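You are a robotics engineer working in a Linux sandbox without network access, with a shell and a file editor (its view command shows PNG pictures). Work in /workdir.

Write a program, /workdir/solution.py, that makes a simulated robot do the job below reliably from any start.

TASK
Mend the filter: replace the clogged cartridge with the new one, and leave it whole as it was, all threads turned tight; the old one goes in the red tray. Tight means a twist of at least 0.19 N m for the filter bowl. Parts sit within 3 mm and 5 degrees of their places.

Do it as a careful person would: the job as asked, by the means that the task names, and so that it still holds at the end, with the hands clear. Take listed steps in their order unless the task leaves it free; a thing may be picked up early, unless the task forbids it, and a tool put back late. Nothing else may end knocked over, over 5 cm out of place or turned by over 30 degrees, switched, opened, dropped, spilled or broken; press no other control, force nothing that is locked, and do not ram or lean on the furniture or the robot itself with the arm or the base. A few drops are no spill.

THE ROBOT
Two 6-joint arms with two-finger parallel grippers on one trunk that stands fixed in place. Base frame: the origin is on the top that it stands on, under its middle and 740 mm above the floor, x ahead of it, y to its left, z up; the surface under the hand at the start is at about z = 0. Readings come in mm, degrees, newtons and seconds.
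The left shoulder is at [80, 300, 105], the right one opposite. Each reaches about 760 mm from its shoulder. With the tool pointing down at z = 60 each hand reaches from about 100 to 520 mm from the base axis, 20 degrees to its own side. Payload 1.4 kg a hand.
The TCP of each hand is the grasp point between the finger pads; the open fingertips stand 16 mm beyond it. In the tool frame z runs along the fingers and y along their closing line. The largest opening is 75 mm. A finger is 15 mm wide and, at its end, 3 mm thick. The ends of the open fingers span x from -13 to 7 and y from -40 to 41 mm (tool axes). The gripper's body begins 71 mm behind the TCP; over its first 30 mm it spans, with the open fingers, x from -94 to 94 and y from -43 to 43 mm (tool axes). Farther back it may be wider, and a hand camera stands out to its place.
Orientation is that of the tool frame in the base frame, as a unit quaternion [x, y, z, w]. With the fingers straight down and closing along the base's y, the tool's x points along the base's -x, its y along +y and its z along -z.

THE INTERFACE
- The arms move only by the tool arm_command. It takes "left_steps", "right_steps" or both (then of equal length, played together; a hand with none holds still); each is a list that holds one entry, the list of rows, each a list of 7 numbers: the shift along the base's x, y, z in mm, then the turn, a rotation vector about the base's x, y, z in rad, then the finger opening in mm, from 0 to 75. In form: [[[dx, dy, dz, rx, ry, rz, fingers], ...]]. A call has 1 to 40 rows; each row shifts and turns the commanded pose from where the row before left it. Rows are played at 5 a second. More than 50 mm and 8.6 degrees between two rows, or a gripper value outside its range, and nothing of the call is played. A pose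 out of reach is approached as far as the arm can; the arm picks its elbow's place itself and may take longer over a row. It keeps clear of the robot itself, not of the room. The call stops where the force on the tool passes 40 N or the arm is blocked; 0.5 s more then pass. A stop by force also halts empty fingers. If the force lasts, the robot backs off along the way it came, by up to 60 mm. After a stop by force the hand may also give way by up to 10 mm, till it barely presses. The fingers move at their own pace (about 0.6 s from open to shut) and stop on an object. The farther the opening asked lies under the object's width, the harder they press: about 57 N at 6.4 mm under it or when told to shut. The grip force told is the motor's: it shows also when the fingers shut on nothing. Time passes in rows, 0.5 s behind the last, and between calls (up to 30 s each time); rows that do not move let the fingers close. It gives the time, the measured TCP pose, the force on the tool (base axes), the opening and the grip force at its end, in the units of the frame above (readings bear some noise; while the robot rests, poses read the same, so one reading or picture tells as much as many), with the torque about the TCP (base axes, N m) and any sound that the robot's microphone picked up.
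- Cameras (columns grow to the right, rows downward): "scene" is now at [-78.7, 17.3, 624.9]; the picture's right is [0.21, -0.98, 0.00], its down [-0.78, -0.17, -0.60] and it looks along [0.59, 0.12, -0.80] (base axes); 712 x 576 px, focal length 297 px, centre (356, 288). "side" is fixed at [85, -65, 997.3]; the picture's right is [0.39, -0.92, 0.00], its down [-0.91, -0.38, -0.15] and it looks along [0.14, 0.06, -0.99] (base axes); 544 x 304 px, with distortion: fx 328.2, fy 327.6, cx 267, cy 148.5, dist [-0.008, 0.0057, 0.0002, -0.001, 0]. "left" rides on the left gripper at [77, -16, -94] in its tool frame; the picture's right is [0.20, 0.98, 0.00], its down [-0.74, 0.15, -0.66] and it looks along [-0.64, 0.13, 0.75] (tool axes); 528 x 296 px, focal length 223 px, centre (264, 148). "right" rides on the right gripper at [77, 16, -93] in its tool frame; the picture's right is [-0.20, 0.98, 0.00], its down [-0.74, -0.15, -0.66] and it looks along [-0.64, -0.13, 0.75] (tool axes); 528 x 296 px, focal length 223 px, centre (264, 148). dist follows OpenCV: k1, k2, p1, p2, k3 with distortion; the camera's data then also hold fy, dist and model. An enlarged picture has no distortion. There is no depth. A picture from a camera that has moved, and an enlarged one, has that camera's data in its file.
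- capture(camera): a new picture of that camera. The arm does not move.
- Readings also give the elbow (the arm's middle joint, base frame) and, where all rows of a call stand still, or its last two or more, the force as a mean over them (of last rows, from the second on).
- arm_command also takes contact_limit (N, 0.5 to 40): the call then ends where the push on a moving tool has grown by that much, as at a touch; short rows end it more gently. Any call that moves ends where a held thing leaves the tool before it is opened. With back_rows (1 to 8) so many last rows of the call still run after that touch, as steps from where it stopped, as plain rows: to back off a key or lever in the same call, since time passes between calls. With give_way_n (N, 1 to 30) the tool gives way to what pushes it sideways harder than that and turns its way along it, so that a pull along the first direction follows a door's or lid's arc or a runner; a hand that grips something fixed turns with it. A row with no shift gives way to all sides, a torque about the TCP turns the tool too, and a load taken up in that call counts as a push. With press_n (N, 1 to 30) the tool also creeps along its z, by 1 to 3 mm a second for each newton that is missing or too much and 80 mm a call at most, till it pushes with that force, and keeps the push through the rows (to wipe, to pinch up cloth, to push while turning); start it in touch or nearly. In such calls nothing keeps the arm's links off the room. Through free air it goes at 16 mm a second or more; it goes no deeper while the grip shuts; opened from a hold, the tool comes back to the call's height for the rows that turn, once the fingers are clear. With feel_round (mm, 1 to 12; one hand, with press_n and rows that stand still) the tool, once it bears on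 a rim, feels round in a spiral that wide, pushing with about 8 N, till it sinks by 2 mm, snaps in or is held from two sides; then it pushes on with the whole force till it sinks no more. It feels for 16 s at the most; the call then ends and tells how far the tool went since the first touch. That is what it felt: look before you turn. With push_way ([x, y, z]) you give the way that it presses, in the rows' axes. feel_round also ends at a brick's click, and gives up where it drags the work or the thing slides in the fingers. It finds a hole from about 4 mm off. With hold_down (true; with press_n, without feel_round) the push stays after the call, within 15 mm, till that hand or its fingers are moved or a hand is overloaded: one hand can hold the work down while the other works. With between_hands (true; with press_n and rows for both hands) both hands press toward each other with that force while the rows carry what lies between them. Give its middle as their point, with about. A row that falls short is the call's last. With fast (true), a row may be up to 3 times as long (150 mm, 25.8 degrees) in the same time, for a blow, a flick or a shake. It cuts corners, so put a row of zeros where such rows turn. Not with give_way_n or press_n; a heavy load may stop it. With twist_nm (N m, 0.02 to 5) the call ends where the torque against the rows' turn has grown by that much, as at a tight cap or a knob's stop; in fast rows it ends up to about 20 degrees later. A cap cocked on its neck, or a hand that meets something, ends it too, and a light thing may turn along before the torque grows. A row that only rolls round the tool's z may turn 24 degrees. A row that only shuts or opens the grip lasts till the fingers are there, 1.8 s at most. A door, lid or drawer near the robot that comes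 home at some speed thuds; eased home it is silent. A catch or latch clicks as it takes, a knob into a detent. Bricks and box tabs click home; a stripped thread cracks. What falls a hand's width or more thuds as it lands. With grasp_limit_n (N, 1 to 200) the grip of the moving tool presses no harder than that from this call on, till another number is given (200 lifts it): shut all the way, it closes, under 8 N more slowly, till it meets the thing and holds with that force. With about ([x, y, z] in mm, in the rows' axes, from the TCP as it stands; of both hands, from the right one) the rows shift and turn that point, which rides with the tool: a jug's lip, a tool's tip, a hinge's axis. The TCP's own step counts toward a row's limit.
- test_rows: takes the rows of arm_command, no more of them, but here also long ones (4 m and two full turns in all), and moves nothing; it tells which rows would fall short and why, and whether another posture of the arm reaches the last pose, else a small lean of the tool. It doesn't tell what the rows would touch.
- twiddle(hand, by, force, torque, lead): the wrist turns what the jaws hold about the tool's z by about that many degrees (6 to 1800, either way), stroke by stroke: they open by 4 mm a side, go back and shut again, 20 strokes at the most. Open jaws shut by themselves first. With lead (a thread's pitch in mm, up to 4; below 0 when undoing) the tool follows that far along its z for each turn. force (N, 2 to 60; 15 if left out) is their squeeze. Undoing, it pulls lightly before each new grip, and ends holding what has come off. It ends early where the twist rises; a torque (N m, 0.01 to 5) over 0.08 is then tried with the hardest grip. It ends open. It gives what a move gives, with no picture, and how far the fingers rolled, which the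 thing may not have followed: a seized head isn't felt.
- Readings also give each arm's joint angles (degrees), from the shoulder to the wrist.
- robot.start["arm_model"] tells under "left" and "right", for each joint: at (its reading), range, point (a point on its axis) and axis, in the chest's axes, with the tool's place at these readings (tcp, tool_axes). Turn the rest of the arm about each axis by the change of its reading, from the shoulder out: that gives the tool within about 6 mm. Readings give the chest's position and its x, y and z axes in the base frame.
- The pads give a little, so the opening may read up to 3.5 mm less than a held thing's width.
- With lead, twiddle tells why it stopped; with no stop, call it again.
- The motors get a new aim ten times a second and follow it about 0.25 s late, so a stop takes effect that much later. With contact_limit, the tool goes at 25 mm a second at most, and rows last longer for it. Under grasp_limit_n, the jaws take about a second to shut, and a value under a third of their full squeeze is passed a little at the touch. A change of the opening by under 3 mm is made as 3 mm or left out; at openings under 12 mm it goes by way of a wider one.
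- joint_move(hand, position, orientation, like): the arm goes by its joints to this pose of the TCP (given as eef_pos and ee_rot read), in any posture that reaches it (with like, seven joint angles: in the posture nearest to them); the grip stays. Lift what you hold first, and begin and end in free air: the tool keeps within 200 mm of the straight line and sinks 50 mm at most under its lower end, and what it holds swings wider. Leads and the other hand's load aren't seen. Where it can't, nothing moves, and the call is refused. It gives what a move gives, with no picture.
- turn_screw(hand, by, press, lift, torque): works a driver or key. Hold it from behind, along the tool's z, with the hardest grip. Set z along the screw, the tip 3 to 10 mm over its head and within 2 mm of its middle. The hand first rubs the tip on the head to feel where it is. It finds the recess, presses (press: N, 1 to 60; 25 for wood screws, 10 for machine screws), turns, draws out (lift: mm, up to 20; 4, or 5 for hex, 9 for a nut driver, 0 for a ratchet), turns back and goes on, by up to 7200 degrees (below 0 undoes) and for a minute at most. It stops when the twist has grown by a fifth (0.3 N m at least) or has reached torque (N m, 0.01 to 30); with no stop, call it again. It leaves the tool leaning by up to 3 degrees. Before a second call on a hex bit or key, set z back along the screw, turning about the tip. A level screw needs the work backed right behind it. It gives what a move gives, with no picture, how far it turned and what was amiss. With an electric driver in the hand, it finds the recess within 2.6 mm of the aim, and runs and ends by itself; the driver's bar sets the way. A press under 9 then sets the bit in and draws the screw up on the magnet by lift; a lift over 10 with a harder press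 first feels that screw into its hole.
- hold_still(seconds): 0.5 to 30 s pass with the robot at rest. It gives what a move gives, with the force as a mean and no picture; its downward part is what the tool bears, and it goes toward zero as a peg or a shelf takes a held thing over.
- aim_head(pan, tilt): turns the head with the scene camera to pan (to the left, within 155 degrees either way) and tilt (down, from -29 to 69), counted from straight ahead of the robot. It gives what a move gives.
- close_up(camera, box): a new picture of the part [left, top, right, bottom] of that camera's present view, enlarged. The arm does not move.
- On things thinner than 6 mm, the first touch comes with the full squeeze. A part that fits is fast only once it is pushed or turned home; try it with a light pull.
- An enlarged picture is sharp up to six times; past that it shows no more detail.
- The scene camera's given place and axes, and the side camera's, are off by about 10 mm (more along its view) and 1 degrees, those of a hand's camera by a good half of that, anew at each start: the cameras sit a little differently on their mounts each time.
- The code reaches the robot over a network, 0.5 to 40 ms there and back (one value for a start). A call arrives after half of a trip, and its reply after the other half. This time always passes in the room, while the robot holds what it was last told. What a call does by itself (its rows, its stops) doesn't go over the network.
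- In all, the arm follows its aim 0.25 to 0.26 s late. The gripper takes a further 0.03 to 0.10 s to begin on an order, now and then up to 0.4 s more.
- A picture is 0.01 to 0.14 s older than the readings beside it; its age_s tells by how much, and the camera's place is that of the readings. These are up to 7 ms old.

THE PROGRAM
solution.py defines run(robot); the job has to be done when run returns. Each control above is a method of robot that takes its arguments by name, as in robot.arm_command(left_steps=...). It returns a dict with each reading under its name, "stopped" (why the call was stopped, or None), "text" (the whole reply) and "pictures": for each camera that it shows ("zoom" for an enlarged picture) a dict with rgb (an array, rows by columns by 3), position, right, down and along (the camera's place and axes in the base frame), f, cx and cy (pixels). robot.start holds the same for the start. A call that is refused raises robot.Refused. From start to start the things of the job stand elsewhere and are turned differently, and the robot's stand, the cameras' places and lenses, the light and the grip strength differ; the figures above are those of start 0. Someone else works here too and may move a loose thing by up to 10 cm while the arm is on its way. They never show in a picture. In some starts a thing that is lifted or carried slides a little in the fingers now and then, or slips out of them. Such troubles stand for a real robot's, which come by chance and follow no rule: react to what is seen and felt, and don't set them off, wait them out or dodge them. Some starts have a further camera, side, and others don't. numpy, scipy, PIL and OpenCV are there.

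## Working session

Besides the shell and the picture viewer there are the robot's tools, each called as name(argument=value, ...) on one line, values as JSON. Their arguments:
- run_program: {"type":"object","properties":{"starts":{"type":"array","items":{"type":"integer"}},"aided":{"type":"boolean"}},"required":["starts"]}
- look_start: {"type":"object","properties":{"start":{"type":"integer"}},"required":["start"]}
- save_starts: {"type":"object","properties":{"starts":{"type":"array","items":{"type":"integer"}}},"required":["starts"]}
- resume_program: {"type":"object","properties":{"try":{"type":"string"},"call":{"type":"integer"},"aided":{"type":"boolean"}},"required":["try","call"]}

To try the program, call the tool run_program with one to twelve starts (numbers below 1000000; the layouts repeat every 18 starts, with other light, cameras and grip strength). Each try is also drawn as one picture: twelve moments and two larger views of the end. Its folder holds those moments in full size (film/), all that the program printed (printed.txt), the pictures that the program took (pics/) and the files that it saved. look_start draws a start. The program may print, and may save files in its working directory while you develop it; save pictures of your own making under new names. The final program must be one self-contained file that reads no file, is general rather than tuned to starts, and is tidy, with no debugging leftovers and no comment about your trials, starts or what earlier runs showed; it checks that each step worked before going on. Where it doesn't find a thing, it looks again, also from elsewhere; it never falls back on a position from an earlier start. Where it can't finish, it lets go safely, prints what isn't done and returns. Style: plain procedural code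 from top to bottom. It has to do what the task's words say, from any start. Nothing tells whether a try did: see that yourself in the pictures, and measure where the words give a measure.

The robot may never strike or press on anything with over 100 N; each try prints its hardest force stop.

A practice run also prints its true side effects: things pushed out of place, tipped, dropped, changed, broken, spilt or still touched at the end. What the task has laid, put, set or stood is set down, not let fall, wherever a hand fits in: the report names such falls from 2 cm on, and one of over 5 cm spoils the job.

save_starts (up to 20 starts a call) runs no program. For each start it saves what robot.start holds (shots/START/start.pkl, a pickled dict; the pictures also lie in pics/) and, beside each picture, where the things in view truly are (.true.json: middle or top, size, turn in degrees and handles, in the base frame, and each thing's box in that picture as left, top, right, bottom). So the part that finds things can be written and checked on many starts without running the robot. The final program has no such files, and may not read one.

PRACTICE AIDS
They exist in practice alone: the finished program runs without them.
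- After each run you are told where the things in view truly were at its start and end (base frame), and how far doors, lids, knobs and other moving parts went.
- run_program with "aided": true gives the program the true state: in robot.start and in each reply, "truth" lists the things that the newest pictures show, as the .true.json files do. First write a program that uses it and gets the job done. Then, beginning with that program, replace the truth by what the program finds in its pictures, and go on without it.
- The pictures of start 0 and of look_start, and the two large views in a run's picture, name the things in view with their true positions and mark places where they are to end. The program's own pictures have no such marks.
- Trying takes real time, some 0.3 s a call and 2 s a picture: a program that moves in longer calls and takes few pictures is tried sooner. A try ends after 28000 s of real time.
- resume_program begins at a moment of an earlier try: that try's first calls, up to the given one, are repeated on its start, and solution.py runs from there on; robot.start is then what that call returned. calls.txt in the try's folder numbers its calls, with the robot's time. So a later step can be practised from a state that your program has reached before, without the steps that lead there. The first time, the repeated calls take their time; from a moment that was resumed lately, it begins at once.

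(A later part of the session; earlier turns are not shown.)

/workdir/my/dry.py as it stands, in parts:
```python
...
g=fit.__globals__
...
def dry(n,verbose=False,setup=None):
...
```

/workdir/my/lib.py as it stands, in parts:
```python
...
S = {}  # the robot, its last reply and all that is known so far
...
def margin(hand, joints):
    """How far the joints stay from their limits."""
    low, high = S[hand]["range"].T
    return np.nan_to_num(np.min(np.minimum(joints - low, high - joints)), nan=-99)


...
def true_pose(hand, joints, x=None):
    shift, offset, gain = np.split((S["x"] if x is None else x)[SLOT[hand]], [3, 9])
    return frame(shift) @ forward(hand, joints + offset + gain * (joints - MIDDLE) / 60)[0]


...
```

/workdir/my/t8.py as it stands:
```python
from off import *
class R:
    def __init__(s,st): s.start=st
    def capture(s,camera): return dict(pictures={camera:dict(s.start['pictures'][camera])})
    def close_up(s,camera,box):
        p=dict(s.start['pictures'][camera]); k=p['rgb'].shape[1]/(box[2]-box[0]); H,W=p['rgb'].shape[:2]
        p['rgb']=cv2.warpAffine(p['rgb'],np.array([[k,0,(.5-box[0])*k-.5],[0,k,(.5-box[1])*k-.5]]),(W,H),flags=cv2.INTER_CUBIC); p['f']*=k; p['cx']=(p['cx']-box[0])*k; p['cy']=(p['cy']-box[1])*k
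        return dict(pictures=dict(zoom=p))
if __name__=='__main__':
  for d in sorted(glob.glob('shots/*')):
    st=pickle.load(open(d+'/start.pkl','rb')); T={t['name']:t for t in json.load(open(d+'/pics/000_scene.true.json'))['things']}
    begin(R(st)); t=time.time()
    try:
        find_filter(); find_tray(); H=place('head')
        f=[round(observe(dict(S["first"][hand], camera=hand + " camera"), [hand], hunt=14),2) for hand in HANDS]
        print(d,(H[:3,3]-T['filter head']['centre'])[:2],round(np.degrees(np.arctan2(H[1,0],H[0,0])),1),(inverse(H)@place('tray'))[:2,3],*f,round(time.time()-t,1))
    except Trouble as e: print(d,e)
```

```bash
cd /workdir; cat src/6_job.py
```

```text
# ---------------------------------------------------------------- picking up and setting down

DEPTH = {"bowl": 21, "cap": 5, "old": 19, "new": 19}  # how far from its end a part is gripped
SQUEEZE = {"bowl": 30, "cap": 50, "old": 30, "new": 25}
SWINGS = (0, 20, -20, 40, -40, 60, -60, 80, -80)


def base_of(part):
    """The cap and the old cartridge move as one until they are pulled apart."""
    return S[part]["holder"] if S[part]["holder"] in PARTS else part


def symmetric(part):
    return part in ("old", "new") and riders(part) == [part]


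def crosswise(grip):
    """Whether a part at this pose in the tool frame is held by its two ends."""
    return abs(grip[1, 2]) > 0.7


def breadth(part, grip):
    return SIZE[part][1] if crosswise(grip) else 2 * SIZE[part][0]


def span(part, grip, play=26):
    return min(75, breadth(part, grip) + play)


def pinch_pose(point, heading, lean):
    axes = tool_axes(heading, lean)
    return frame(point - PINCH * axes[:, 2], axes)


def stance(part):
    """A frame at the middle of a part, with z upward and leaning as the part does. If it lies, x points to its foot."""
    pose, axes = place(part), np.eye(3)
    if lying(part):
        side = np.cross(pose[:3, 2], UP) / np.hypot(*pose[:2, 2])
        axes = np.column_stack([-pose[:3, 2], side, np.cross(side, pose[:3, 2])])
    elif abs(pose[2, 2]) < 0.99:
        axes = aligning(UP, pose[:3, 2] * np.sign(pose[2, 2]))
    return frame(carry(pose, SIZE[part][1] / 2 * UP), axes)


def ways_to_grip(hand, part):
    """Each way is a cost, the hand's pose in the part's stance and whether it is one for a tight spot.
    A standing part is taken by its upper end, a lying one rather by its foot with the camera over its top."""
    out, ways = SIZE[part][1] / 2 - DEPTH[part], []
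    if not lying(part):
        heading = bearing(hand, place(part)[:3, 3])
        for lean, swing, tight in itertools.product(range(10, 38, 3), SWINGS, (False, True)):
            ways.append((lean + 50 * tight, pinch_pose(out * UP, heading + swing, lean), tight))
        return ways
    ends = (1, 0) if len(riders(part)) > 1 else (1, 0, -1)
    for lean, tight in itertools.product(range(1, 38, 6), (False, True)):
        shallow = frame(-2.5 * tight * UP)
        for end, heading, roll in itertools.product(ends, (0, 180), (0, 12, -12, 24, -24)):
            awkward = end == 0 or end < 0 and not symmetric(part)
            cost = lean + abs(roll) + 50 * tight + 99 * awkward + 15 * ((end >= 0) == (heading > 0))
            pose = frame((end * out, 0, 0), turn((1, 0, 0), roll)) @ pinch_pose(np.zeros(3), heading, lean)
            ways.append((cost, pose @ shallow, tight))
        for heading in (90, -90) if symmetric(part) else ():
            ways.append((lean + 30 * tight + 90, pinch_pose(np.zeros(3), heading, lean) @ shallow, tight))
    return ways


def hover_height(part):
    return DEPTH[part] + 24


def plan_grip(part, rise, hands, goal=None):
    """The hand, its pose in the part's stance and its opening: rather the first hand, and rather so that
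    the part can be brought straight to the goal, which is a spot and a height over it."""
    without = PARTS if "head" in holders(part) else riders(base_of(part))
    ways = [(cost + 10 * rank, hand, way, tight) for rank, hand in enumerate(hands) for cost, way, tight in ways_to_grip(hand, part)]
    for _, hand, way, tight in sorted(ways, key=lambda entry: entry[0]):
        pose = stance(part) @ way
        grip = inverse(pose) @ place(part)
        opening = span(part, grip, 14 if tight else 26)
        if (possible(hand, pose, max(rise, hover_height(part)) + 5, without, opening, -3 if tight else 8)
                and (goal is None or plan_release(hand, part, grip, *goal, 15) is not None)):
            return hand, way, opening
    if goal:
        return plan_grip(part, rise, hands)
    raise Trouble("the %s is out of reach" % NAMES[part])


def pick(part, rise, hands, goal=None):
    base = base_of(part)
    on_head = S[base]["holder"] == "head"
    for _ in range(3):
        hand, way, opening = plan_grip(part, rise, hands, goal)
        planned = stance(part) @ way
        rest(other(hand))
        set_fingers(hand, opening)
        travel(hand, above(planned, hover_height(part)))
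        look(hand)
        if not (look_on_head(hand, base) if on_head else look_at(hand, base)):
            if not on_head:
                lose(base)
            raise Trouble("the %s is not where it was" % NAMES[base])
        pose = stance(part) @ way
        if np.linalg.norm((pose - planned)[:3, 3]) < 15 and np.linalg.norm(turn_between(pose, planned)) < 8:
            break
    reach(hand, above(pose, hover_height(part) - 8), 2.5)
    reach(hand, above(pose, 4), 2)
    reach(hand, pose)
    set_fingers(hand, 0, SQUEEZE[part])
    if abs(width(hand) - breadth(part, inverse(pose) @ place(part)) + 1) > 4:
        raise Trouble("the fingers missed the %s" % NAMES[part])
    take_in_hand(hand, base)
    if part == "bowl" and on_head:
        glide(hand, above(pose, 18))
        if place(hand)[2, 3] < pose[2, 3] + 9:
            S["thread"] = "started"
            glide(hand, pose)
            let_go(part, "head", place(part))
            raise Trouble("the bowl still hangs on its thread")
    glide(hand, above(pose, rise))
    return hand


def take_in_hand(hand, part):
    """The closing fingers have centred and squared the part. The held end of a cartridge counts as its top."""
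    grip, half = inverse(place(hand)) @ place(part), SIZE[part][1] / 2 * UP
    if symmetric(part) and inverse(grip)[2, 3] < half[2]:
        grip = grip @ flipped(part)
    square = aligning(grip[:3, 2], grip[:3, 2] * ((0, 1, 0) if crosswise(grip) else (1, 0, 1))) @ grip[:3, :3]
    assume(part, frame(carry(grip, half) * (1, 0, 1), square) @ frame(-half), hand, [2, 1, 2, 1.5, 2, 1.5])


def resting(part, axes, spot):
    """The pose, standing or lying, nearest to these axes at which a part rests on this spot."""
    axis = axes[:, 2]
    axes = aligning(axis, axis * ((0, 0, 1) if abs(axis[2]) > 0.7 else (1, 1, 0))) @ axes
    low = (carry(inverse(place(part)), rims(riders(part))) @ axes[2]).min()
    return frame(spot - (*axes[:2, 2] * SIZE[part][1] / 2, low), axes)


def release_pose(part, grip, spot, heading):
    return resting(part, tool_axes(heading) @ grip[:3, :3], spot) @ inverse(grip)


def plan_release(hand, part, grip, spot, rise, spare=0):
    """A heading at which the hand can set the part down on this spot, or None."""
    without = PARTS if spot[2] > 50 else riders(part)
    for swing in SWINGS:
        heading = bearing(hand, spot) + swing
        pose = above(release_pose(part, grip, spot, heading), 4)
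        if possible(hand, pose, max(rise, hover_height(part)) + spare - 4, without, span(part, grip)):
            return heading
    return None


def grip_of(part):
    return inverse(place(S[part]["holder"])) @ place(part)


def hover_over(part, spot, rise):
    hand = S[part]["holder"]
    heading = plan_release(hand, part, grip_of(part), spot, rise)
    if heading is None:
        raise Trouble("the place for the %s is out of reach" % NAMES[part])
    rest(other(hand))
    travel(hand, above(release_pose(part, grip_of(part), spot, heading), rise))
    return heading


def let_go(part, holder, pose):
    hand = S[part]["holder"]
    set_fingers(hand, span(part, grip_of(part)))
    assume(part, inverse(place(holder)) @ pose, holder, [1.5, 1.5, 0.5, 0.5, 0.5, 2])
    glide(hand, above(true_pose(hand, S[hand]["goal"]), hover_height(part)))
    look(hand)


def set_down(part, holder, spot):
    """Set a held part down on a spot of the board or the tray."""
    hand = S[part]["holder"]
    heading = hover_over(part, carry(place(holder), spot), 30)
    look(hand)
    if holder == "tray":
        if not fit(take_picture(hand), "tray", [[grip_of("tray")]], "board", [6, 6, 0.01, 0.05, 0.05, 4], enough=0.3):
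            raise Trouble("the tray is not where it was")
    look_in_hand(hand, part)
    pose = release_pose(part, grip_of(part), carry(place(holder), spot), heading)
    reach(hand, above(pose, 9), 3)
    reach(hand, above(pose, 1), 2)
    for depth in range(0, 70, 6):
        press(hand, -3.5 * UP)
        if place(hand)[2, 3] > pose[2, 3] - depth - 4.5:
            break
        glide(hand, above(pose, -depth - 6))
    press(hand, -1 * UP)
    middle = carry(place(part), SIZE[part][1] / 2 * UP)
    let_go(part, "board", resting(part, place(part)[:3, :3], np.r_[middle[:2], ground(middle)]))
    if not look_at(hand, part):
        raise Trouble("the %s did not stay where it was set" % NAMES[part])


def park(part):
    """Set a held part down on a free spot of the board, not hidden behind another."""
    hand, things = S[part]["holder"], posts()
    local = box(range(-100, 91, 15), range(-270, 271, 15), (BOARD_TOP,))
    spots = carry(place("board"), local)
    free = np.array([room(spot[None], things) for spot in spots]) - SIZE[part][0]
    in_sight = np.array([room(np.linspace(spot, place("scene")[:3, 3], 30), things) for spot in spots]) > SIZE[part][0]
    out, way, apart = (np.linalg.norm((spots - point)[:, :2], axis=1)
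                       for point in (S[hand]["points"][0], place(hand)[:3, 3], place(other(hand))[:3, 3]))
    free[(apart < 200) & holding(other(hand))] = 0
    order = np.argsort(0.05 * np.abs(out - 290) + 0.03 * way - np.minimum(free, 45) - 20 * in_sight)
    for spare, index in itertools.chain(itertools.product([15], order[:80]), itertools.product([0], order)):
        if free[index] > 8 and plan_release(hand, part, grip_of(part), spots[index], 30, spare) is not None:
            return set_down(part, "board", local[index])
    raise Trouble("there is no free spot for the %s" % NAMES[part])


# ---------------------------------------------------------------- both hands on one part

def ease(hand, pose):
    """How well the arm can take this pose and back away from it, clear of the things on the bench."""
    joints = joints_for(hand, pose)
    if margin(hand, joints) < 0:
        return -99
    clear = room(carry(pose, skin(hand, 75, load=False)), posts()) - 15
    return min(20, clear, leeway(hand, joints), leeway(hand, joints_for(hand, pose @ frame(-70 * UP), joints)))


def plan_meeting(hand, end):
    """Where the hand is to hold out a free end, and the other hand's pose on that end."""
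    side, helper, plans = np.sign(S[hand]["points"][0, 1]), other(hand), []
    mine, turns = inverse(end) @ place(hand), range(0, 360, 30)
    its = [pinch_pose(np.zeros(3), angle, 10) for angle in turns]
    near = carry(mine, skin(hand, width(hand), load=False))
    far = skin(helper, 60, load=False)
    gaps = np.array([np.linalg.norm(near[:, None] - carry(pose, far), axis=2).min() for pose in its])
    gaps[gaps < 17] = 0
    for ahead, toward, slope in itertools.product((230, 270, 310), (90, 115, 140), (90, 60)):
        offer = frame((ahead, -30 * side, 215), turn(UP, -toward * side) @ turn((0, 1, 0), slope))
        takes = [ease(helper, offer @ pose) for pose in its]
        for k, angle in enumerate(turns):
            pose = offer @ frame(axes=turn(UP, angle)) @ mine
            merits = np.minimum(ease(hand, pose), np.minimum(np.roll(takes, -k), gaps))
            plans.append((merits.max() + 0.01 * slope, pose, its[merits.argmax()]))
    merit, pose, grip = max(plans, key=lambda plan: plan[0])
    if merit < 2:
        raise Trouble("the hands cannot meet")
    return pose, grip


def meet(hand, part):
    """Hold out the part's far end and let the other hand grip it."""
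    base, helper = base_of(part), other(hand)
    look_in_hand(hand, base)
    top_free = part == "cap" and base == "old" or (inverse(place(part)) @ place(hand))[2, 3] < SIZE[part][1] / 2
    end = (np.eye(4) if top_free else flipped(part)) @ frame((SIZE[part][1] - DEPTH[part]) * UP)
    mine, its = plan_meeting(hand, place(part) @ end)
    rest(helper)
    travel(hand, mine)
    reach(hand, mine, 2)
    look_in_hand(hand, base)
    set_fingers(helper, 75)
    travel(helper, place(part) @ end @ its @ frame(-70 * UP))
    for back, hunt in ((70, 40), (36, 16)):
        reach(helper, place(part) @ end @ its @ frame(-back * UP), 2.5)
        observe(take_picture(helper, around(base, hunt)), riders(base), hunt, 0.45)
    reach(helper, place(part) @ end @ its @ frame(-6 * UP), 2)
    reach(helper, place(part) @ end @ its)
    set_fingers(helper, 0, 50)
    if abs(width(helper) - 2 * SIZE[part][0] + 1) > 4:
        raise Trouble("the other hand missed the %s" % NAMES[part])


def back_off(hand, distance):
    glide(hand, true_pose(hand, S[hand]["goal"]) @ frame(-distance * UP))


def pull_apart(hand, part):
    """The hand holds the cap or the old cartridge; the other hand takes this part off it."""
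    helper, kept = other(hand), "cap" if part == "old" else "old"
    meet(hand, part)
    set_fingers(hand, 0, 50)
    axis = place("old")[:3, 2] * (1 if part == "cap" else -1)
    poses = {name: inverse(place(who)) @ place(name) for name, who in ((kept, hand), (part, helper))}
    gap = (place(helper) - place(hand))[:3, 3] @ axis
    for force in range(4, 35, 3):
        must(drive({who: [S[who]["goal"] + S[who]["lead"] + yielding(who, way * force * axis)]
                    for who, way in ((helper, 1), (hand, -1))}, 0.2))
        if (place(helper) - place(hand))[:3, 3] @ axis > gap + 16:
            break
    else:
        raise Trouble("the cap does not come off")
    for name, who in ((kept, hand), (part, helper)):
        assume(name, poses[name], who, [2, 1, 2, 2, 2, 2])
    for who in HANDS:
        back_off(who, 45)


def stand_up(part):
    """Pass a lying or overturned part to the other hand, which stands it on the board.
    If it can only be taken by both ends, it is first laid down in a better place."""
    for _ in range(3):
        if upright(part):
            return
        hand = pick(part, 50, HANDS)
        if not crosswise(grip_of(part)):
            meet(hand, part)
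            set_fingers(hand, 75)
            take_in_hand(other(hand), part)
            back_off(hand, 55)
        park(part)
    if not upright(part):
        raise Trouble("the %s could not be stood up" % NAMES[part])


# ---------------------------------------------------------------- the bowl's thread

STROKE = 70  # the hand turns from this far on one side to as far on the other
SINK = 1.2  # how far the bowl goes along its thread in a stroke
PULL = 9  # how far the hand is told to rise while it unscrews; the soft arm makes a light pull of it
TIGHT = 0.4  # N m as read at the wrist, friction included


def turning_pose(hand, height, swing):
    centre = place("head")[:3, 3]
    return frame(centre + height * UP, tool_axes(bearing(hand, centre) + swing))


def swing_to(hand, height, swing, pace, **options):
    """Turn the upright hand about the filter's axis."""
    now = true_pose(hand, S[hand]["goal"])
    start = np.array([now[2, 3], turn_between(now, turning_pose(hand, height, 0))[2]])
    path = [S[hand]["goal"]]
    for between in np.linspace(start, (height, swing), int(abs(swing - start[1]) / 10) + 2)[1:]:
        path.append(joints_for(hand, turning_pose(hand, *between), path[-1]))
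    S[hand]["goal"] = path[-1]
    return drive({hand: np.array(path[1:]) + S[hand]["lead"]}, pace, **options)


def over_bowl(hand, height):
    """The most upright pose that the hand can take at this height over the filter."""
    centre = place("head")[:3, 3]
    poses = [pinch_pose(centre + height * UP, bearing(hand, centre), lean) for lean in range(45)]
    return next((pose for pose in poses if margin(hand, joints_for(hand, pose)) > 2), poses[-1])


def straddle():
    """Bring the better placed hand's open fingers down round the bowl. Gives the hand and its height."""
    _, hand, height = max((min(6, *(margin(hand, joints_for(hand, turning_pose(hand, height + 10, swing)))
                                    for swing in (-STROKE, 0, STROKE))) + 0.1 * height, hand, height)
                          for hand in HANDS for height in (90, 93, 96))
    rest(other(hand))
    set_fingers(hand, 75)
    travel(hand, over_bowl(hand, 175))
    if not (look(hand) and look_on_head(hand, "bowl")):
        raise Trouble("the bowl was not seen on the filter")
    reach(hand, over_bowl(hand, 158), 2)
    reach(hand, over_bowl(hand, 125), 2)
    reach(hand, turning_pose(hand, height + 5, 0), 2)
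    look(hand)
    return hand, height


def grip_bowl(hand, height, swing):
    must(swing_to(hand, height, swing, 1.25))
    reach(hand, turning_pose(hand, height, swing), 1.8)
    set_fingers(hand, 0, 35)
    if abs(width(hand) - 55) > 4:
        raise Trouble("the fingers missed the bowl")


def leave_bowl(hand, height):
    set_fingers(hand, 75)
    must(swing_to(hand, height + 5, 0, 1.25))
    glide(hand, over_bowl(hand, 125))
    glide(hand, over_bowl(hand, 175))
    look(hand)


def unscrew():
    """Turn the bowl back, pulling lightly, till it rises from its thread."""
    hand, height = straddle()
    for stroke in range(16):
        grip_bowl(hand, height, -STROKE)
        low = place(hand)[2, 3]
        must(swing_to(hand, low + PULL, -STROKE, 0.5))
        blocked = swing_to(hand, low + PULL, STROKE, 1.0 if stroke else 0.5, twist_nm=0.65)
        if blocked or place(hand)[2, 3] > low + SINK + 1.5:
            pose = true_pose(hand, S[hand]["goal"])
            glide(hand, above(pose, low + PULL + 4 - pose[2, 3]))
            free = place(hand)[2, 3] > low + 6
            glide(hand, above(pose, low - pose[2, 3]))
            if free:
                S["thread"] = "free"
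                assume("bowl", frame(THREAD_START * UP), "head", [0.5, 0.5, 1, 0.5, 0.5, 2])
                return leave_bowl(hand, height)
        set_fingers(hand, 75)
    raise Trouble("the bowl does not come loose")


def twist(hand):
    return S["reply"][hand + "_wrist_torque"][2]


def tighten_on(hand, height):
    """Finish a stroke in small steps. Gives whether the bowl became tight."""
    swing = turn_between(place(hand), turning_pose(hand, height, 0))[2]
    while swing > -STROKE - 2:
        swing -= 3 if twist(hand) > 0.15 else 8
        must(swing_to(hand, height, swing, 0.5))
        if twist(hand) > TIGHT:
            take_reply(S["robot"].hold_still(seconds=0.5))
            if twist(hand) > TIGHT - 0.05:
                return True
    return False


def screw_down():
    """Gives whether the bowl went down its thread and became tight."""
    hand, height = straddle()
    S["thread"] = "started"
    for stroke in range(16):
        level = height + max(SINK, 5 - SINK * stroke)
        grip_bowl(hand, level, STROKE)
        if swing_to(hand, level - SINK, -STROKE, 0.8, twist_nm=0.17) and tighten_on(hand, level - SINK):
            leave_bowl(hand, height)
            if not (look_on_head(hand, "bowl") and seated("bowl")):
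                rest(hand)
                if not (look_on_head("scene", "bowl") and seated("bowl")):
                    return False
            S["thread"] = "tight"
            return True
        set_fingers(hand, 75)
    leave_bowl(hand, height)
    return False


# ---------------------------------------------------------------- fitting the parts

CLEAR = {"new": 20, "cap": 17, "bowl": 72}  # how far over its place a part is still free
PUSHES = {"new": (3, 7, 12), "cap": (3, 7, 12, 17, 22, 27), "bowl": (3, 5)}
AIM = (-0.5, -0.7)  # how far ahead and to the left of the filter's axis a part in its place appears to be
MISSES = ((0, 0), (0, 0), (-1.6, 0), (0.8, -1.4), (0.8, 1.4), (-1.2, -2), (-1.2, 2), (2.3, 0))


def seated(part, height=None):
    if S[part]["holder"] != "head":
        return False
    pose, slack = grip_of(part), 2.8 if part == "new" else 4.5
    return np.linalg.norm(pose[:3, 3] - (height or SEAT[part]) * UP) < slack and pose[2, 2] > np.cos(np.radians(1.6 * slack))


def dipped(pose, ahead, height, tilt):
    """The hand's pose with the cap moved ahead and up from its place and its near rim dipped."""
    foot, across = (pose @ grip_of("cap"))[:3, 3], pose[:3, 1]
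    return frame(foot + ahead * np.cross(across, UP) + height * UP, turn(across, -tilt)) @ frame(-foot) @ pose


def hook_on(hand, pose):
    """The cap has hardly any play, so it is put on aslant, which centres the cartridge in it, and then
    straightened. Gives whether it went over the cartridge."""
    reach(hand, dipped(pose, -0.5, CLEAR["cap"] + 4, 21), 1.5)
    reach(hand, dipped(pose, -0.5, CLEAR["cap"], 21), 0.8)
    for ahead, tilt in ((-0.5, 21), (2.5, 21), (2.5, 0)):
        glide(hand, dipped(pose, ahead, -1, tilt), 0.25)
    left = place(hand)[2, 3] - pose[2, 3]
    if left < 6.2:
        reach(hand, above(pose, left - 0.5), 1.5)
    return left < 6.2


def lower_in(hand, part, pose):
    """Lower a held part straight toward its place. Gives whether nothing was in the way."""
    reach(hand, above(pose, CLEAR[part]), 1)
    for height in np.arange(CLEAR[part], 0, -16)[1:]:
        glide(hand, above(pose, height), 0.3)
        if place(hand)[2, 3] > pose[2, 3] + height + 6:
            return False
    return True


def press_home(hand, part, pose):
    glide(hand, pose, 0.2)
    for force in PUSHES[part]:
        press(hand, -force * UP)
    press(hand, -2 * UP)
    return place(hand)[2, 3] < pose[2, 3] + 4


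def fit_part(part, height):
    stand_up(part)
    spot, rise = carry(place("head"), height * UP), CLEAR[part] + 8
    hand = pick(part, rise if S[part]["holder"] == "head" else 30, by_distance("tray")[::-1], (spot, rise))
    look_in_hand(hand, part)
    heading = hover_over(part, spot, rise)
    for miss in MISSES:
        look(hand)
        look_in_hand(hand, part)
        spot = carry(place("head"), height * UP) + turn(UP, heading) @ (*np.add(AIM, miss), 0)
        pose = release_pose(part, grip_of(part), spot, heading)
        if (hook_on(hand, pose) if part == "cap" else lower_in(hand, part, pose)) and press_home(hand, part, pose):
            let_go(part, "head", frame(carry(place("head"), height * UP), aligning(place(part)[:3, 2], UP) @ place(part)[:3, :3]))
            if look_on_head(hand, part) and seated(part, height):
                return
            raise Trouble("the %s does not sit in its place" % NAMES[part])
        glide(hand, above(pose, rise))
    raise Trouble("the %s does not go in" % NAMES[part])


def by_distance(name):
    return sorted(HANDS, key=lambda hand: np.linalg.norm(S[hand]["points"][0] - place(name)[:3, 3]))


# ---------------------------------------------------------------- the job

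def cap_on_old():
    assume("cap", frame((SEAT["cap"] - SEAT["old"]) * UP), "old", [0.2, 0.2, 0.2, 0.3, 0.3, 0.01])


def survey():
    """Find the filter, the arms' errors, the tray and the new cartridge."""
    forget()
    for pan in (0, 25, -25):
        if find_filter():
            break
        S["robot"].aim_head(pan=pan, tilt=55)
        S["views"]["scene"] = take_picture("scene")
        forget()
    else:
        raise Trouble("the filter was not found")
    for part in ("bowl", "old"):
        assume(part, frame(SEAT[part] * UP), "head", [0.3, 0.3, 0.3, 0.3, 0.3, 2])
    cap_on_old()
    for hand in HANDS:
        rest(hand)
    for hand in HANDS:
        calibrate(hand)
    search("tray")
    search("new")


def withdraw(hand):
    """Take the hand straight away from where it worked, as far as its joints allow."""
    S[hand].update(goal=S[hand]["joints"], lead=np.zeros(6))
    pose = place(hand)
    way = UP if pose[2, 2] < -0.75 else -pose[:3, 2]
    for distance in range(int(np.clip(220 - pose[2, 3], 0, 80)) if way is UP else 60, 5, -10):
        if leeway(hand, joints_for(hand, frame(distance * way) @ pose, S[hand]["joints"])) > 2.5:
            return glide(hand, frame(distance * way) @ pose)


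def empty_hands():
    for hand in sorted(HANDS, key=lambda hand: len(held_by(hand))):
        if not (held_by(hand) and holding(hand)):
            for part in held_by(hand):
                lose(base_of(part))
            if S[hand]["opening"] == 0:
                set_fingers(hand, 75)
        withdraw(hand)
    for part in PARTS:
        if part in S and S[part]["holder"] in HANDS:
            park(part)


def take_stock():
    """Put down what is held, get out of the way and see where everything is."""
    empty_hands()
    for hand in HANDS:
        rest(hand)
    if observe(take_picture("scene", around("board", 10)), riders("board"), enough=0.4) < 0.4 and not find_filter():
        raise Trouble("the filter was not found")
    search("tray")
    covered = S["thread"] != "free"
    for part in PARTS:
        holder = S[part]["holder"]
        if holder in PARTS or holder == "head" and covered:
            continue
        if not (look_on_head("scene", part) if holder == "head" else look_at("scene", part)):
            lose(part)
            search(part)
        if part == "cap" and S[part]["holder"] == "board":
            tell_cap_side()
        if S[part]["holder"] == "head":
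            covered, hand = True, by_distance("tray")[1]
            look_from(hand, 0, 30, 185, 15)
            look_on_head(hand, part)
            rest(hand)


def remove_bowl():
    if S["thread"] != "free":
        unscrew()
    if S["bowl"]["holder"] == "head":
        hand = pick("bowl", CLEAR["bowl"] + 8, by_distance("tray")[::-1])
        look_in_hand(hand, "bowl")
        park("bowl")


def remove_cap():
    """The old cartridge may come out with the cap; then both hands pull them apart."""
    first, second = ("cap", "old") if upright("old") else ("old", "cap")
    in_filter = S["old"]["holder"] == "head"
    hand = pick(first, 45, by_distance("tray")[::-1 if first == "cap" else 1])
    assume("cap", inverse(place(hand)) @ place("cap"), hand, [2, 1, 2, 1.5, 2, 1.5])
    if not (in_filter and look_on_head(hand, "old", 0.6)):
        cap_on_old()
        pull_apart(hand, second)
    for hand in HANDS:
        if S["old"]["holder"] == hand:
            discard_old()
        if S["cap"]["holder"] == hand:
            park("cap")


def discarded():
    return S["old"]["holder"] == "board" and in_tray(carry(place("old"), SIZE["old"][1] / 2 * UP))


def discard_old():
    if S["old"]["holder"] not in HANDS:
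        pick("old", 45, by_distance("tray"), (carry(place("tray"), TRAY_FLOOR * UP), 45))
    set_down("old", "tray", TRAY_FLOOR * UP)


def mend():
    """Do what is still to be done."""
    if not (seated("new") and seated("cap")):
        remove_bowl()
    if S["cap"]["holder"] == "old":
        remove_cap()
    if not discarded():
        discard_old()
    for part in ("new", "cap"):
        if not seated(part):
            fit_part(part, SEAT[part])
    if S["thread"] == "free" and not seated("bowl", THREAD_START):
        fit_part("bowl", THREAD_START)
    if S["thread"] != "tight" and not screw_down():
        remove_bowl()
        raise Trouble("the bowl did not take its thread")


def not_done():
    if "new" not in S:
        return ["the whole job"]
    checks = {"the old cartridge in the tray": discarded(), "the new cartridge in its place": seated("new"),
              "the cap on it": seated("cap"), "the bowl screwed tight": S["thread"] == "tight"}
    return [words for words, done in checks.items() if not done]


def give_up():
    """Set down what is held; failing that, lower it till it touches. Then open and back away."""
    try:
        empty_hands()
    except (Trouble, S["robot"].Refused):
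        for hand in filter(holding, HANDS):
            rows = [[0, 0, -8, 0, 0, 0, 0]] * 30
            take_reply(S["robot"].arm_command(**{hand + "_steps": [rows]}, contact_limit=8))
            set_fingers(hand, 75)
            S["robot"].arm_command(**{hand + "_steps": [[[0, 0, 15, 0, 0, 0, 75]] * 4]})
    print("Not done: " + ", ".join(not_done() or ["the last check"]))


def work():
    for _ in range(ATTEMPTS):
        try:
            if "new" in S:
                take_stock()
            else:
                survey()
            if not not_done():
                print("The filter is mended.")
                return
            mend()
        except (Trouble, S["robot"].Refused) as trouble:
            print(trouble)
    give_up()


def run(robot):
    begin(robot)
    work()
```

```bash
cd /workdir; cat my/build.py; python3 my/build.py -; cat my/dry.py | head -60; time OMP_NUM_THREADS=1 timeout 570 python3 my/dry.py 2>&1 | tail -40
```

```text
import sys,glob,pickle,zlib,base64
s=''.join(open(f).read() for f in sorted(glob.glob('/workdir/src/[0-9]*.py')))
a=sys.argv[1:]
if a and a[0]=='final': open('/workdir/solution.py','w').write(s); sys.exit()
open('/workdir/my/lib.py','w').write(s)
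if a and a[0]!='-': s+=open(a[0]).read()
if len(a)>1:
    st=pickle.load(open(a[1]+'/dev.pkl','rb'))['states']; k=[k for k in st if k[0]==int(a[2])][0]
    s+=f"\nRESUME={base64.b64encode(zlib.compress(pickle.dumps(st[k])))!r}\nRESUME_CALL={k[0]}\n"
open('/workdir/solution.py','w').write(s+open('/workdir/my/devtail.py').read())
from t8 import *
import sys,traceback
g=fit.__globals__
class Dry(R):
    class Refused(Exception): pass
    def __init__(s,st):
        s.start=st; s.r={k:v for k,v in st.items()}; s.t=0; s.calls=0; s.low=99; s.pose={}; s.turned=0
    def reply(s): return dict(s.r,stopped=s.stop,text='',t=s.t)
    def hold_still(s,seconds): s.stop=None; return s.reply()
    def arm_command(s,**k):
        s.calls+=1; s.stop=None
        for h in HANDS:
            rows=k.get(h+'_steps')
            if not rows: continue
            P=s.pose.get(h,read_pose(h)); q=S[h]['joints']; rows=rows[0]; assert len(rows)<=40
            for r in rows:
                assert np.linalg.norm(r[:3])<=50 and np.linalg.norm(r[3:6])<=.15,r
                P=frame(P[:3,3]+r[:3],turn_by(np.degrees(r[3:6]))@P[:3,:3]); q=solve(h,P,q)
            s.t+=len(rows)*.2+.5; s.pose[h]=P; s.r[h+'_eef_pos']=P[:3,3]; s.r[h+'_ee_rot']=Rotation.from_matrix(P[:3,:3]).as_quat(); s.r[h+'_joint angles']=list(np.insert(q,2,0))
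            w=rows[-1][6]
            if w==0 and s.r[h+'_grip_width']>0 and s.r.get(h+'open',1):
                c=carry(true_pose(h,q),PINCH*UP); d={p:min(np.linalg.norm(carry(place(p),z*UP)-c) for z in np.linspace(3,SIZE[p][1]-3,30))-(3 if p=='bowl' else 0) for p in PARTS if p in S}
                if d['bowl']<5: d['bowl']=-9
                p=min(d,key=d.get); s.r[h+'_grip_width']=2*SIZE[p][0]-1 if d[p]<8 else 0; s.r[h+'open']=0
            elif w: s.r[h+'_grip_width']=w; s.r[h+'open']=1
            if 'twist_nm' in k:
                s.turned+=1
                if s.turned>7: s.stop='twist'; s.r[h+'_wrist_torque']=[0,0,.5]; S['bowl']['pose'][2,3]=57
        return s.reply()
real={k:g[k] for k in ('fit','observe','search','take_picture','plan_grip','set_down','plan_meeting','find_filter')}
def dry(n,verbose=False,setup=None):
    d=f'shots/{n}'; st=pickle.load(open(d+'/start.pkl','rb')); T={t['name']:t for t in json.load(open(d+'/pics/000_scene.true.json'))['things']}
    g.update(real); r=Dry(st); out=[]
    def ff():
        real['find_filter'](); find_tray('scene'); H=place('head'); tn=T['new cartridge']
        c=np.array(tn['centre'])-np.array(T['filter head']['centre'])*(1,1,0)+H[:3,3]
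        assume('new',inverse(place('board'))@frame(c,np.eye(3) if tn['tilt']<45 else turn((0,1,0),90))@frame(-35*UP),'board',[1]*6)
        g.update(fit=lambda *a,**k:not(a[1]=='old' and a[-1]==0.6),observe=lambda *a,**k:1,search=lambda n:None,take_picture=lambda *a:None,find_filter=lambda:True); return True
    def pg(*a):
        h,w,o=real['plan_grip'](*a); P=stance(a[0])@w; hd=np.degrees(np.arctan2(-P[1,0],-P[0,0])); out.append(f'{a[0]}:{h[0]}{(hd-bearing(h,place(a[0])[:3,3])+180)%360-180:.0f}/{np.degrees(np.arccos(-P[2,2])):.0f}/{o}'); return h,w,o
    def sd(p,h,spot): out.append(f'->{p}{spot[:2].astype(int).tolist()}'); return real['set_down'](p,h,spot)
    def pm(h,e):
        m,i=real['plan_meeting'](h,e); E=m@inverse(place(h))@e; out.append(f'meet{ease(h,m):.0f},{ease(other(h),E@i):.0f}'); return m,i
    g.update(find_filter=ff,plan_grip=pg,set_down=sd,plan_meeting=pm,print=lambda *a:out.append(str(a[0])))
    t=time.time()
    try: run(r)
    except Exception: out.append(traceback.format_exc()[-600:])
    return f'{n}: '+' '.join(out)+f' calls {r.calls} t {r.t:.0f} cpu {time.time()-t:.0f}'
if __name__=='__main__':
    from multiprocessing import Pool
    for l in Pool(2).imap(dry,[int(a) for a in sys.argv[1:]] or range(18)): print(l)
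real	9m30.008s
user	0m0.345s
sys	0m0.093s
```

```bash
cd /workdir; pkill -f dry.py; ps aux | grep python | head; cat > my/dry1.py <<'E'
import faulthandler,sys
faulthandler.dump_traceback_later(100,exit=True)
from dry import *
print(dry(int(sys.argv[1])),flush=True)
E
time OMP_NUM_THREADS=1 python3 my/dry1.py 0
```

```text
agent    11118  0.0  0.0   4320  2636 ?        S    21:09   0:00 grep python
0: bowl:r0/16/75 ->bowl[35, -165] cap:r0/10/66 meet14,14 ->old[0, 0] ->cap[5, -255] new:r0/10/58 cap:r0/10/66 bowl:r0/19/75 The filter is mended. calls 204 t 312 cpu 5
real	0m5.856s
user	0m5.722s
sys	0m0.088s
```

```bash
cd /workdir; sed -i 's/dump_traceback_later(100/dump_traceback_later(45/' my/dry1.py; seq 1 17 | OMP_NUM_THREADS=1 xargs -P2 -n1 python3 my/dry1.py 2>&1 | cut -c1-300
```

```text
2: bowl:r0/16/75 ->bowl[65, -135] cap:r0/10/66 meet15,14 ->old[0, 0] ->cap[-25, -270] new:r0/10/58 cap:r20/10/66 bowl:r0/19/75 The filter is mended. calls 227 t 328 cpu 5
1: bowl:r0/19/75 ->bowl[35, -165] cap:r0/13/66 meet17,14 ->old[0, 0] ->cap[80, -90] new:r0/10/58 cap:r-80/13/66 bowl:r0/22/75 The filter is mended. calls 230 t 357 cpu 7
4: bowl:r0/16/75 ->bowl[35, -165] cap:r0/10/66 meet15,14 ->old[0, 0] ->cap[5, -255] new:r0/10/58 cap:r0/10/66 bowl:r0/19/75 The filter is mended. calls 204 t 311 cpu 5
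3: bowl:r0/19/75 ->bowl[-10, -240] cap:r0/13/66 meet17,14 ->old[0, 0] ->cap[35, -150] new:l81/1/58 meet20,20 ->new[-100, -210] new:r0/10/58 cap:r-40/13/66 bowl:r0/22/75 The filter is mended. calls 257 t 388 cpu 9
5: bowl:r0/16/75 ->bowl[35, -195] cap:r0/10/66 meet15,14 ->old[0, 0] ->cap[-25, -270] new:r0/10/58 cap:r40/10/66 bowl:r0/16/75 The filter is mended. calls 204 t 312 cpu 6
6: bowl:r0/19/75 ->bowl[-10, -240] cap:r0/13/66 meet17,14 ->old[0, 0] ->cap[35, -150] new:r0/10/58 cap:r-40/13/66 bowl:r0/22/75 The filter is mended. calls 230 t 348 cpu 7
7: bowl:r0/22/75 ->bowl[35, -180] cap:r0/16/66 meet13,14 ->old[0, 0] ->cap[80, -90] new:r0/13/58 cap:r-20/13/66 bowl:r0/22/75 The filter is mended. calls 230 t 358 cpu 8
8: bowl:r0/16/75 ->bowl[35, -165] cap:r0/10/66 meet15,14 ->old[0, 0] ->cap[5, -255] new:r-20/10/58 cap:r0/10/66 bowl:r0/19/75 The filter is mended. calls 204 t 312 cpu 6
10: bowl:r0/13/75 ->bowl[-85, -270] cap:r0/10/66 meet15,14 ->old[0, 0] ->cap[65, -120] new:r0/10/58 cap:r0/10/66 bowl:r-20/16/75 The filter is mended. calls 227 t 335 cpu 6
11: bowl:r0/19/75 ->bowl[-10, -240] cap:r0/13/66 meet17,14 ->old[0, 0] ->cap[-100, -270] new:r0/10/58 cap:r-20/13/66 bowl:r0/22/75 The filter is mended. calls 204 t 315 cpu 7
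12: bowl:r0/19/75 ->bowl[-10, -240] cap:r0/13/66 meet17,14 ->old[0, 0] ->cap[35, -150] new:r0/13/58 cap:r-40/13/66 bowl:r0/22/75 The filter is mended. calls 230 t 349 cpu 7
13: bowl:r0/16/75 ->bowl[35, -165] cap:r0/10/66 meet15,14 ->old[0, 0] ->cap[5, -255] new:r-65/1/58 meet20,20 ->new[80, 105] new:r0/19/58 cap:r0/10/66 bowl:r0/19/75 The filter is mended. calls 277 t 389 cpu 8
14: bowl:r0/22/75 ->bowl[-10, -240] cap:r0/16/66 meet14,14 ->old[0, 0] ->cap[35, -150] new:r0/16/58 cap:r-60/16/66 bowl:r0/25/75 The filter is mended. calls 230 t 356 cpu 8
15: bowl:r0/16/75 ->bowl[35, -165] cap:r0/10/66 meet15,14 ->old[0, 0] ->cap[-70, -270] new:r0/10/58 cap:r20/10/66 bowl:r0/16/75 The filter is mended. calls 227 t 329 cpu 5
Timeout (0:00:45)!
Thread 0x00007fcff62ae780 (most recent call first):
  File "<string>", line 48 in turn
  File "<string>", line 112 in forward
  File "<string>", line 162 in true_pose
  File "<string>", line 680 in travel
  File "<string>", line 1127 in hover_over
  File "<string>", line 1142 in set_down
  File "/workdir/my/dry.py", line 41 in sd
  File "<string>", line 1176 in park
  File "<string>", line 1574 in remove_cap
  File "<string>", line 1592 in mend
  File "<string>", line 1636 in work
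  File "<string>", line 1644 in run
  File "/workdir/my/dry.py", line 46 in dry
  File "/workdir/my/dry1.py", line 4 in <module>
16: bowl:r0/16/75 ->bowl[-10, -240] cap:r0/10/66 meet15,14 ->old[0, 0] ->cap[80, 0] new:r0/10/58 cap:r0/10/66 bowl:r0/16/75 The filter is mended. calls 204 t 310 cpu 5
17: bowl:r0/19/75 ->bowl[35, -165] cap:r0/13/66 meet16,14 ->old[0, 0] ->cap[5, -255] new:r0/10/58 cap:r0/10/66 bowl:r0/19/75 The filter is mended. calls 204 t 311 cpu 6
```

```bash
cd /workdir; cat > my/dry2.py <<'E'
from dry import *
cnt=[0]; su=g['step_up']
def s2(h,j):
    cnt[0]+=1; r=su(h,j)
    if cnt[0]>3000:
        print(np.round(j,1),np.round(r,2),np.round(true_pose(h,j)[:3,3]),margin(h,j), S[h]['range'].T)
        if cnt[0]>3006: raise SystemExit
    return r
g['step_up']=s2
print(dry(9))
E
OMP_NUM_THREADS=1 python3 my/dry2.py; grep -n "end\[" src_v6/4_motion.py; sed -n '/^def travel/,/^def set_fingers/p' src_v6/4_motion.py
```

```text
[-10.9 -53.3 151.5  63.8  95.9  36.1] [ 0. -1.  1.  0.  0.  0.] [ 160. -311.   46.] 23.46994481700878 [[-148.  -88.    2.  -88.    2. -118.]
 [ 173.  118.  175.   88.  178.  118.]]
[-10.9 -54.3 152.5  63.8  95.9  36.1] [ 0.  1. -1.  0.  0.  0.] [ 157. -310.   42.] 22.46994481700878 [[-148.  -88.    2.  -88.    2. -118.]
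 [ 173.  118.  175.   88.  178.  118.]]
[-10.9 -53.3 151.5  63.8  95.9  36.1] [ 0. -1.  1.  0.  0.  0.] [ 160. -311.   46.] 23.46994481700878 [[-148.  -88.    2.  -88.    2. -118.]
 [ 173.  118.  175.   88.  178.  118.]]
[-10.9 -54.3 152.5  63.8  95.9  36.1] [ 0.  1. -1.  0.  0.  0.] [ 157. -310.   42.] 22.46994481700878 [[-148.  -88.    2.  -88.    2. -118.]
 [ 173.  118.  175.   88.  178.  118.]]
[-10.9 -53.3 151.5  63.8  95.9  36.1] [ 0. -1.  1.  0.  0.  0.] [ 160. -311.   46.] 23.46994481700878 [[-148.  -88.    2.  -88.    2. -118.]
 [ 173.  118.  175.   88.  178.  118.]]
[-10.9 -54.3 152.5  63.8  95.9  36.1] [ 0.  1. -1.  0.  0.  0.] [ 157. -310.   42.] 22.46994481700878 [[-148.  -88.    2.  -88.    2. -118.]
 [ 173.  118.  175.   88.  178.  118.]]
[-10.9 -53.3 151.5  63.8  95.9  36.1] [ 0. -1.  1.  0.  0.  0.] [ 160. -311.   46.] 23.46994481700878 [[-148.  -88.    2.  -88.    2. -118.]
 [ 173.  118.  175.   88.  178.  118.]]
181:                end[1] -= 0.5
def travel(hand, pose):
    """Go up as far as the things on the way ask, across and down to this pose."""
    goal = joints_for(hand, pose)
    if margin(hand, goal) < 0:
        raise Trouble("a pose is out of reach")
    points, things = skin(hand, width(hand)), posts()
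    ends = np.array([S[hand]["joints"], goal])
    for height in range(35, 200, 15):
        for end in ends:
            while carry(true_pose(hand, end), points)[:, 2].min() < height and margin(hand, end) > -2:
                end[1] -= 0.5
        swept = np.vstack([carry(true_pose(hand, joints), points) for joints in np.linspace(*ends, 25)])
        if room(swept, things) > 16 and swept[:, 2].min() > 28:
            break
    middle = ends.mean(axis=0)
    for _ in range(5):
        if min(leeway(hand, joints) for end in ends for joints in np.linspace(middle, end, 5)[:-1]) < 2:
            middle[2] -= 4
    S[hand].update(goal=goal, lead=np.zeros(6))
    must(drive({hand: [ends[0], middle, ends[1], goal]}, 0.7 if holding(hand) else 1.0))


def set_fingers(hand, opening, force=200):
```

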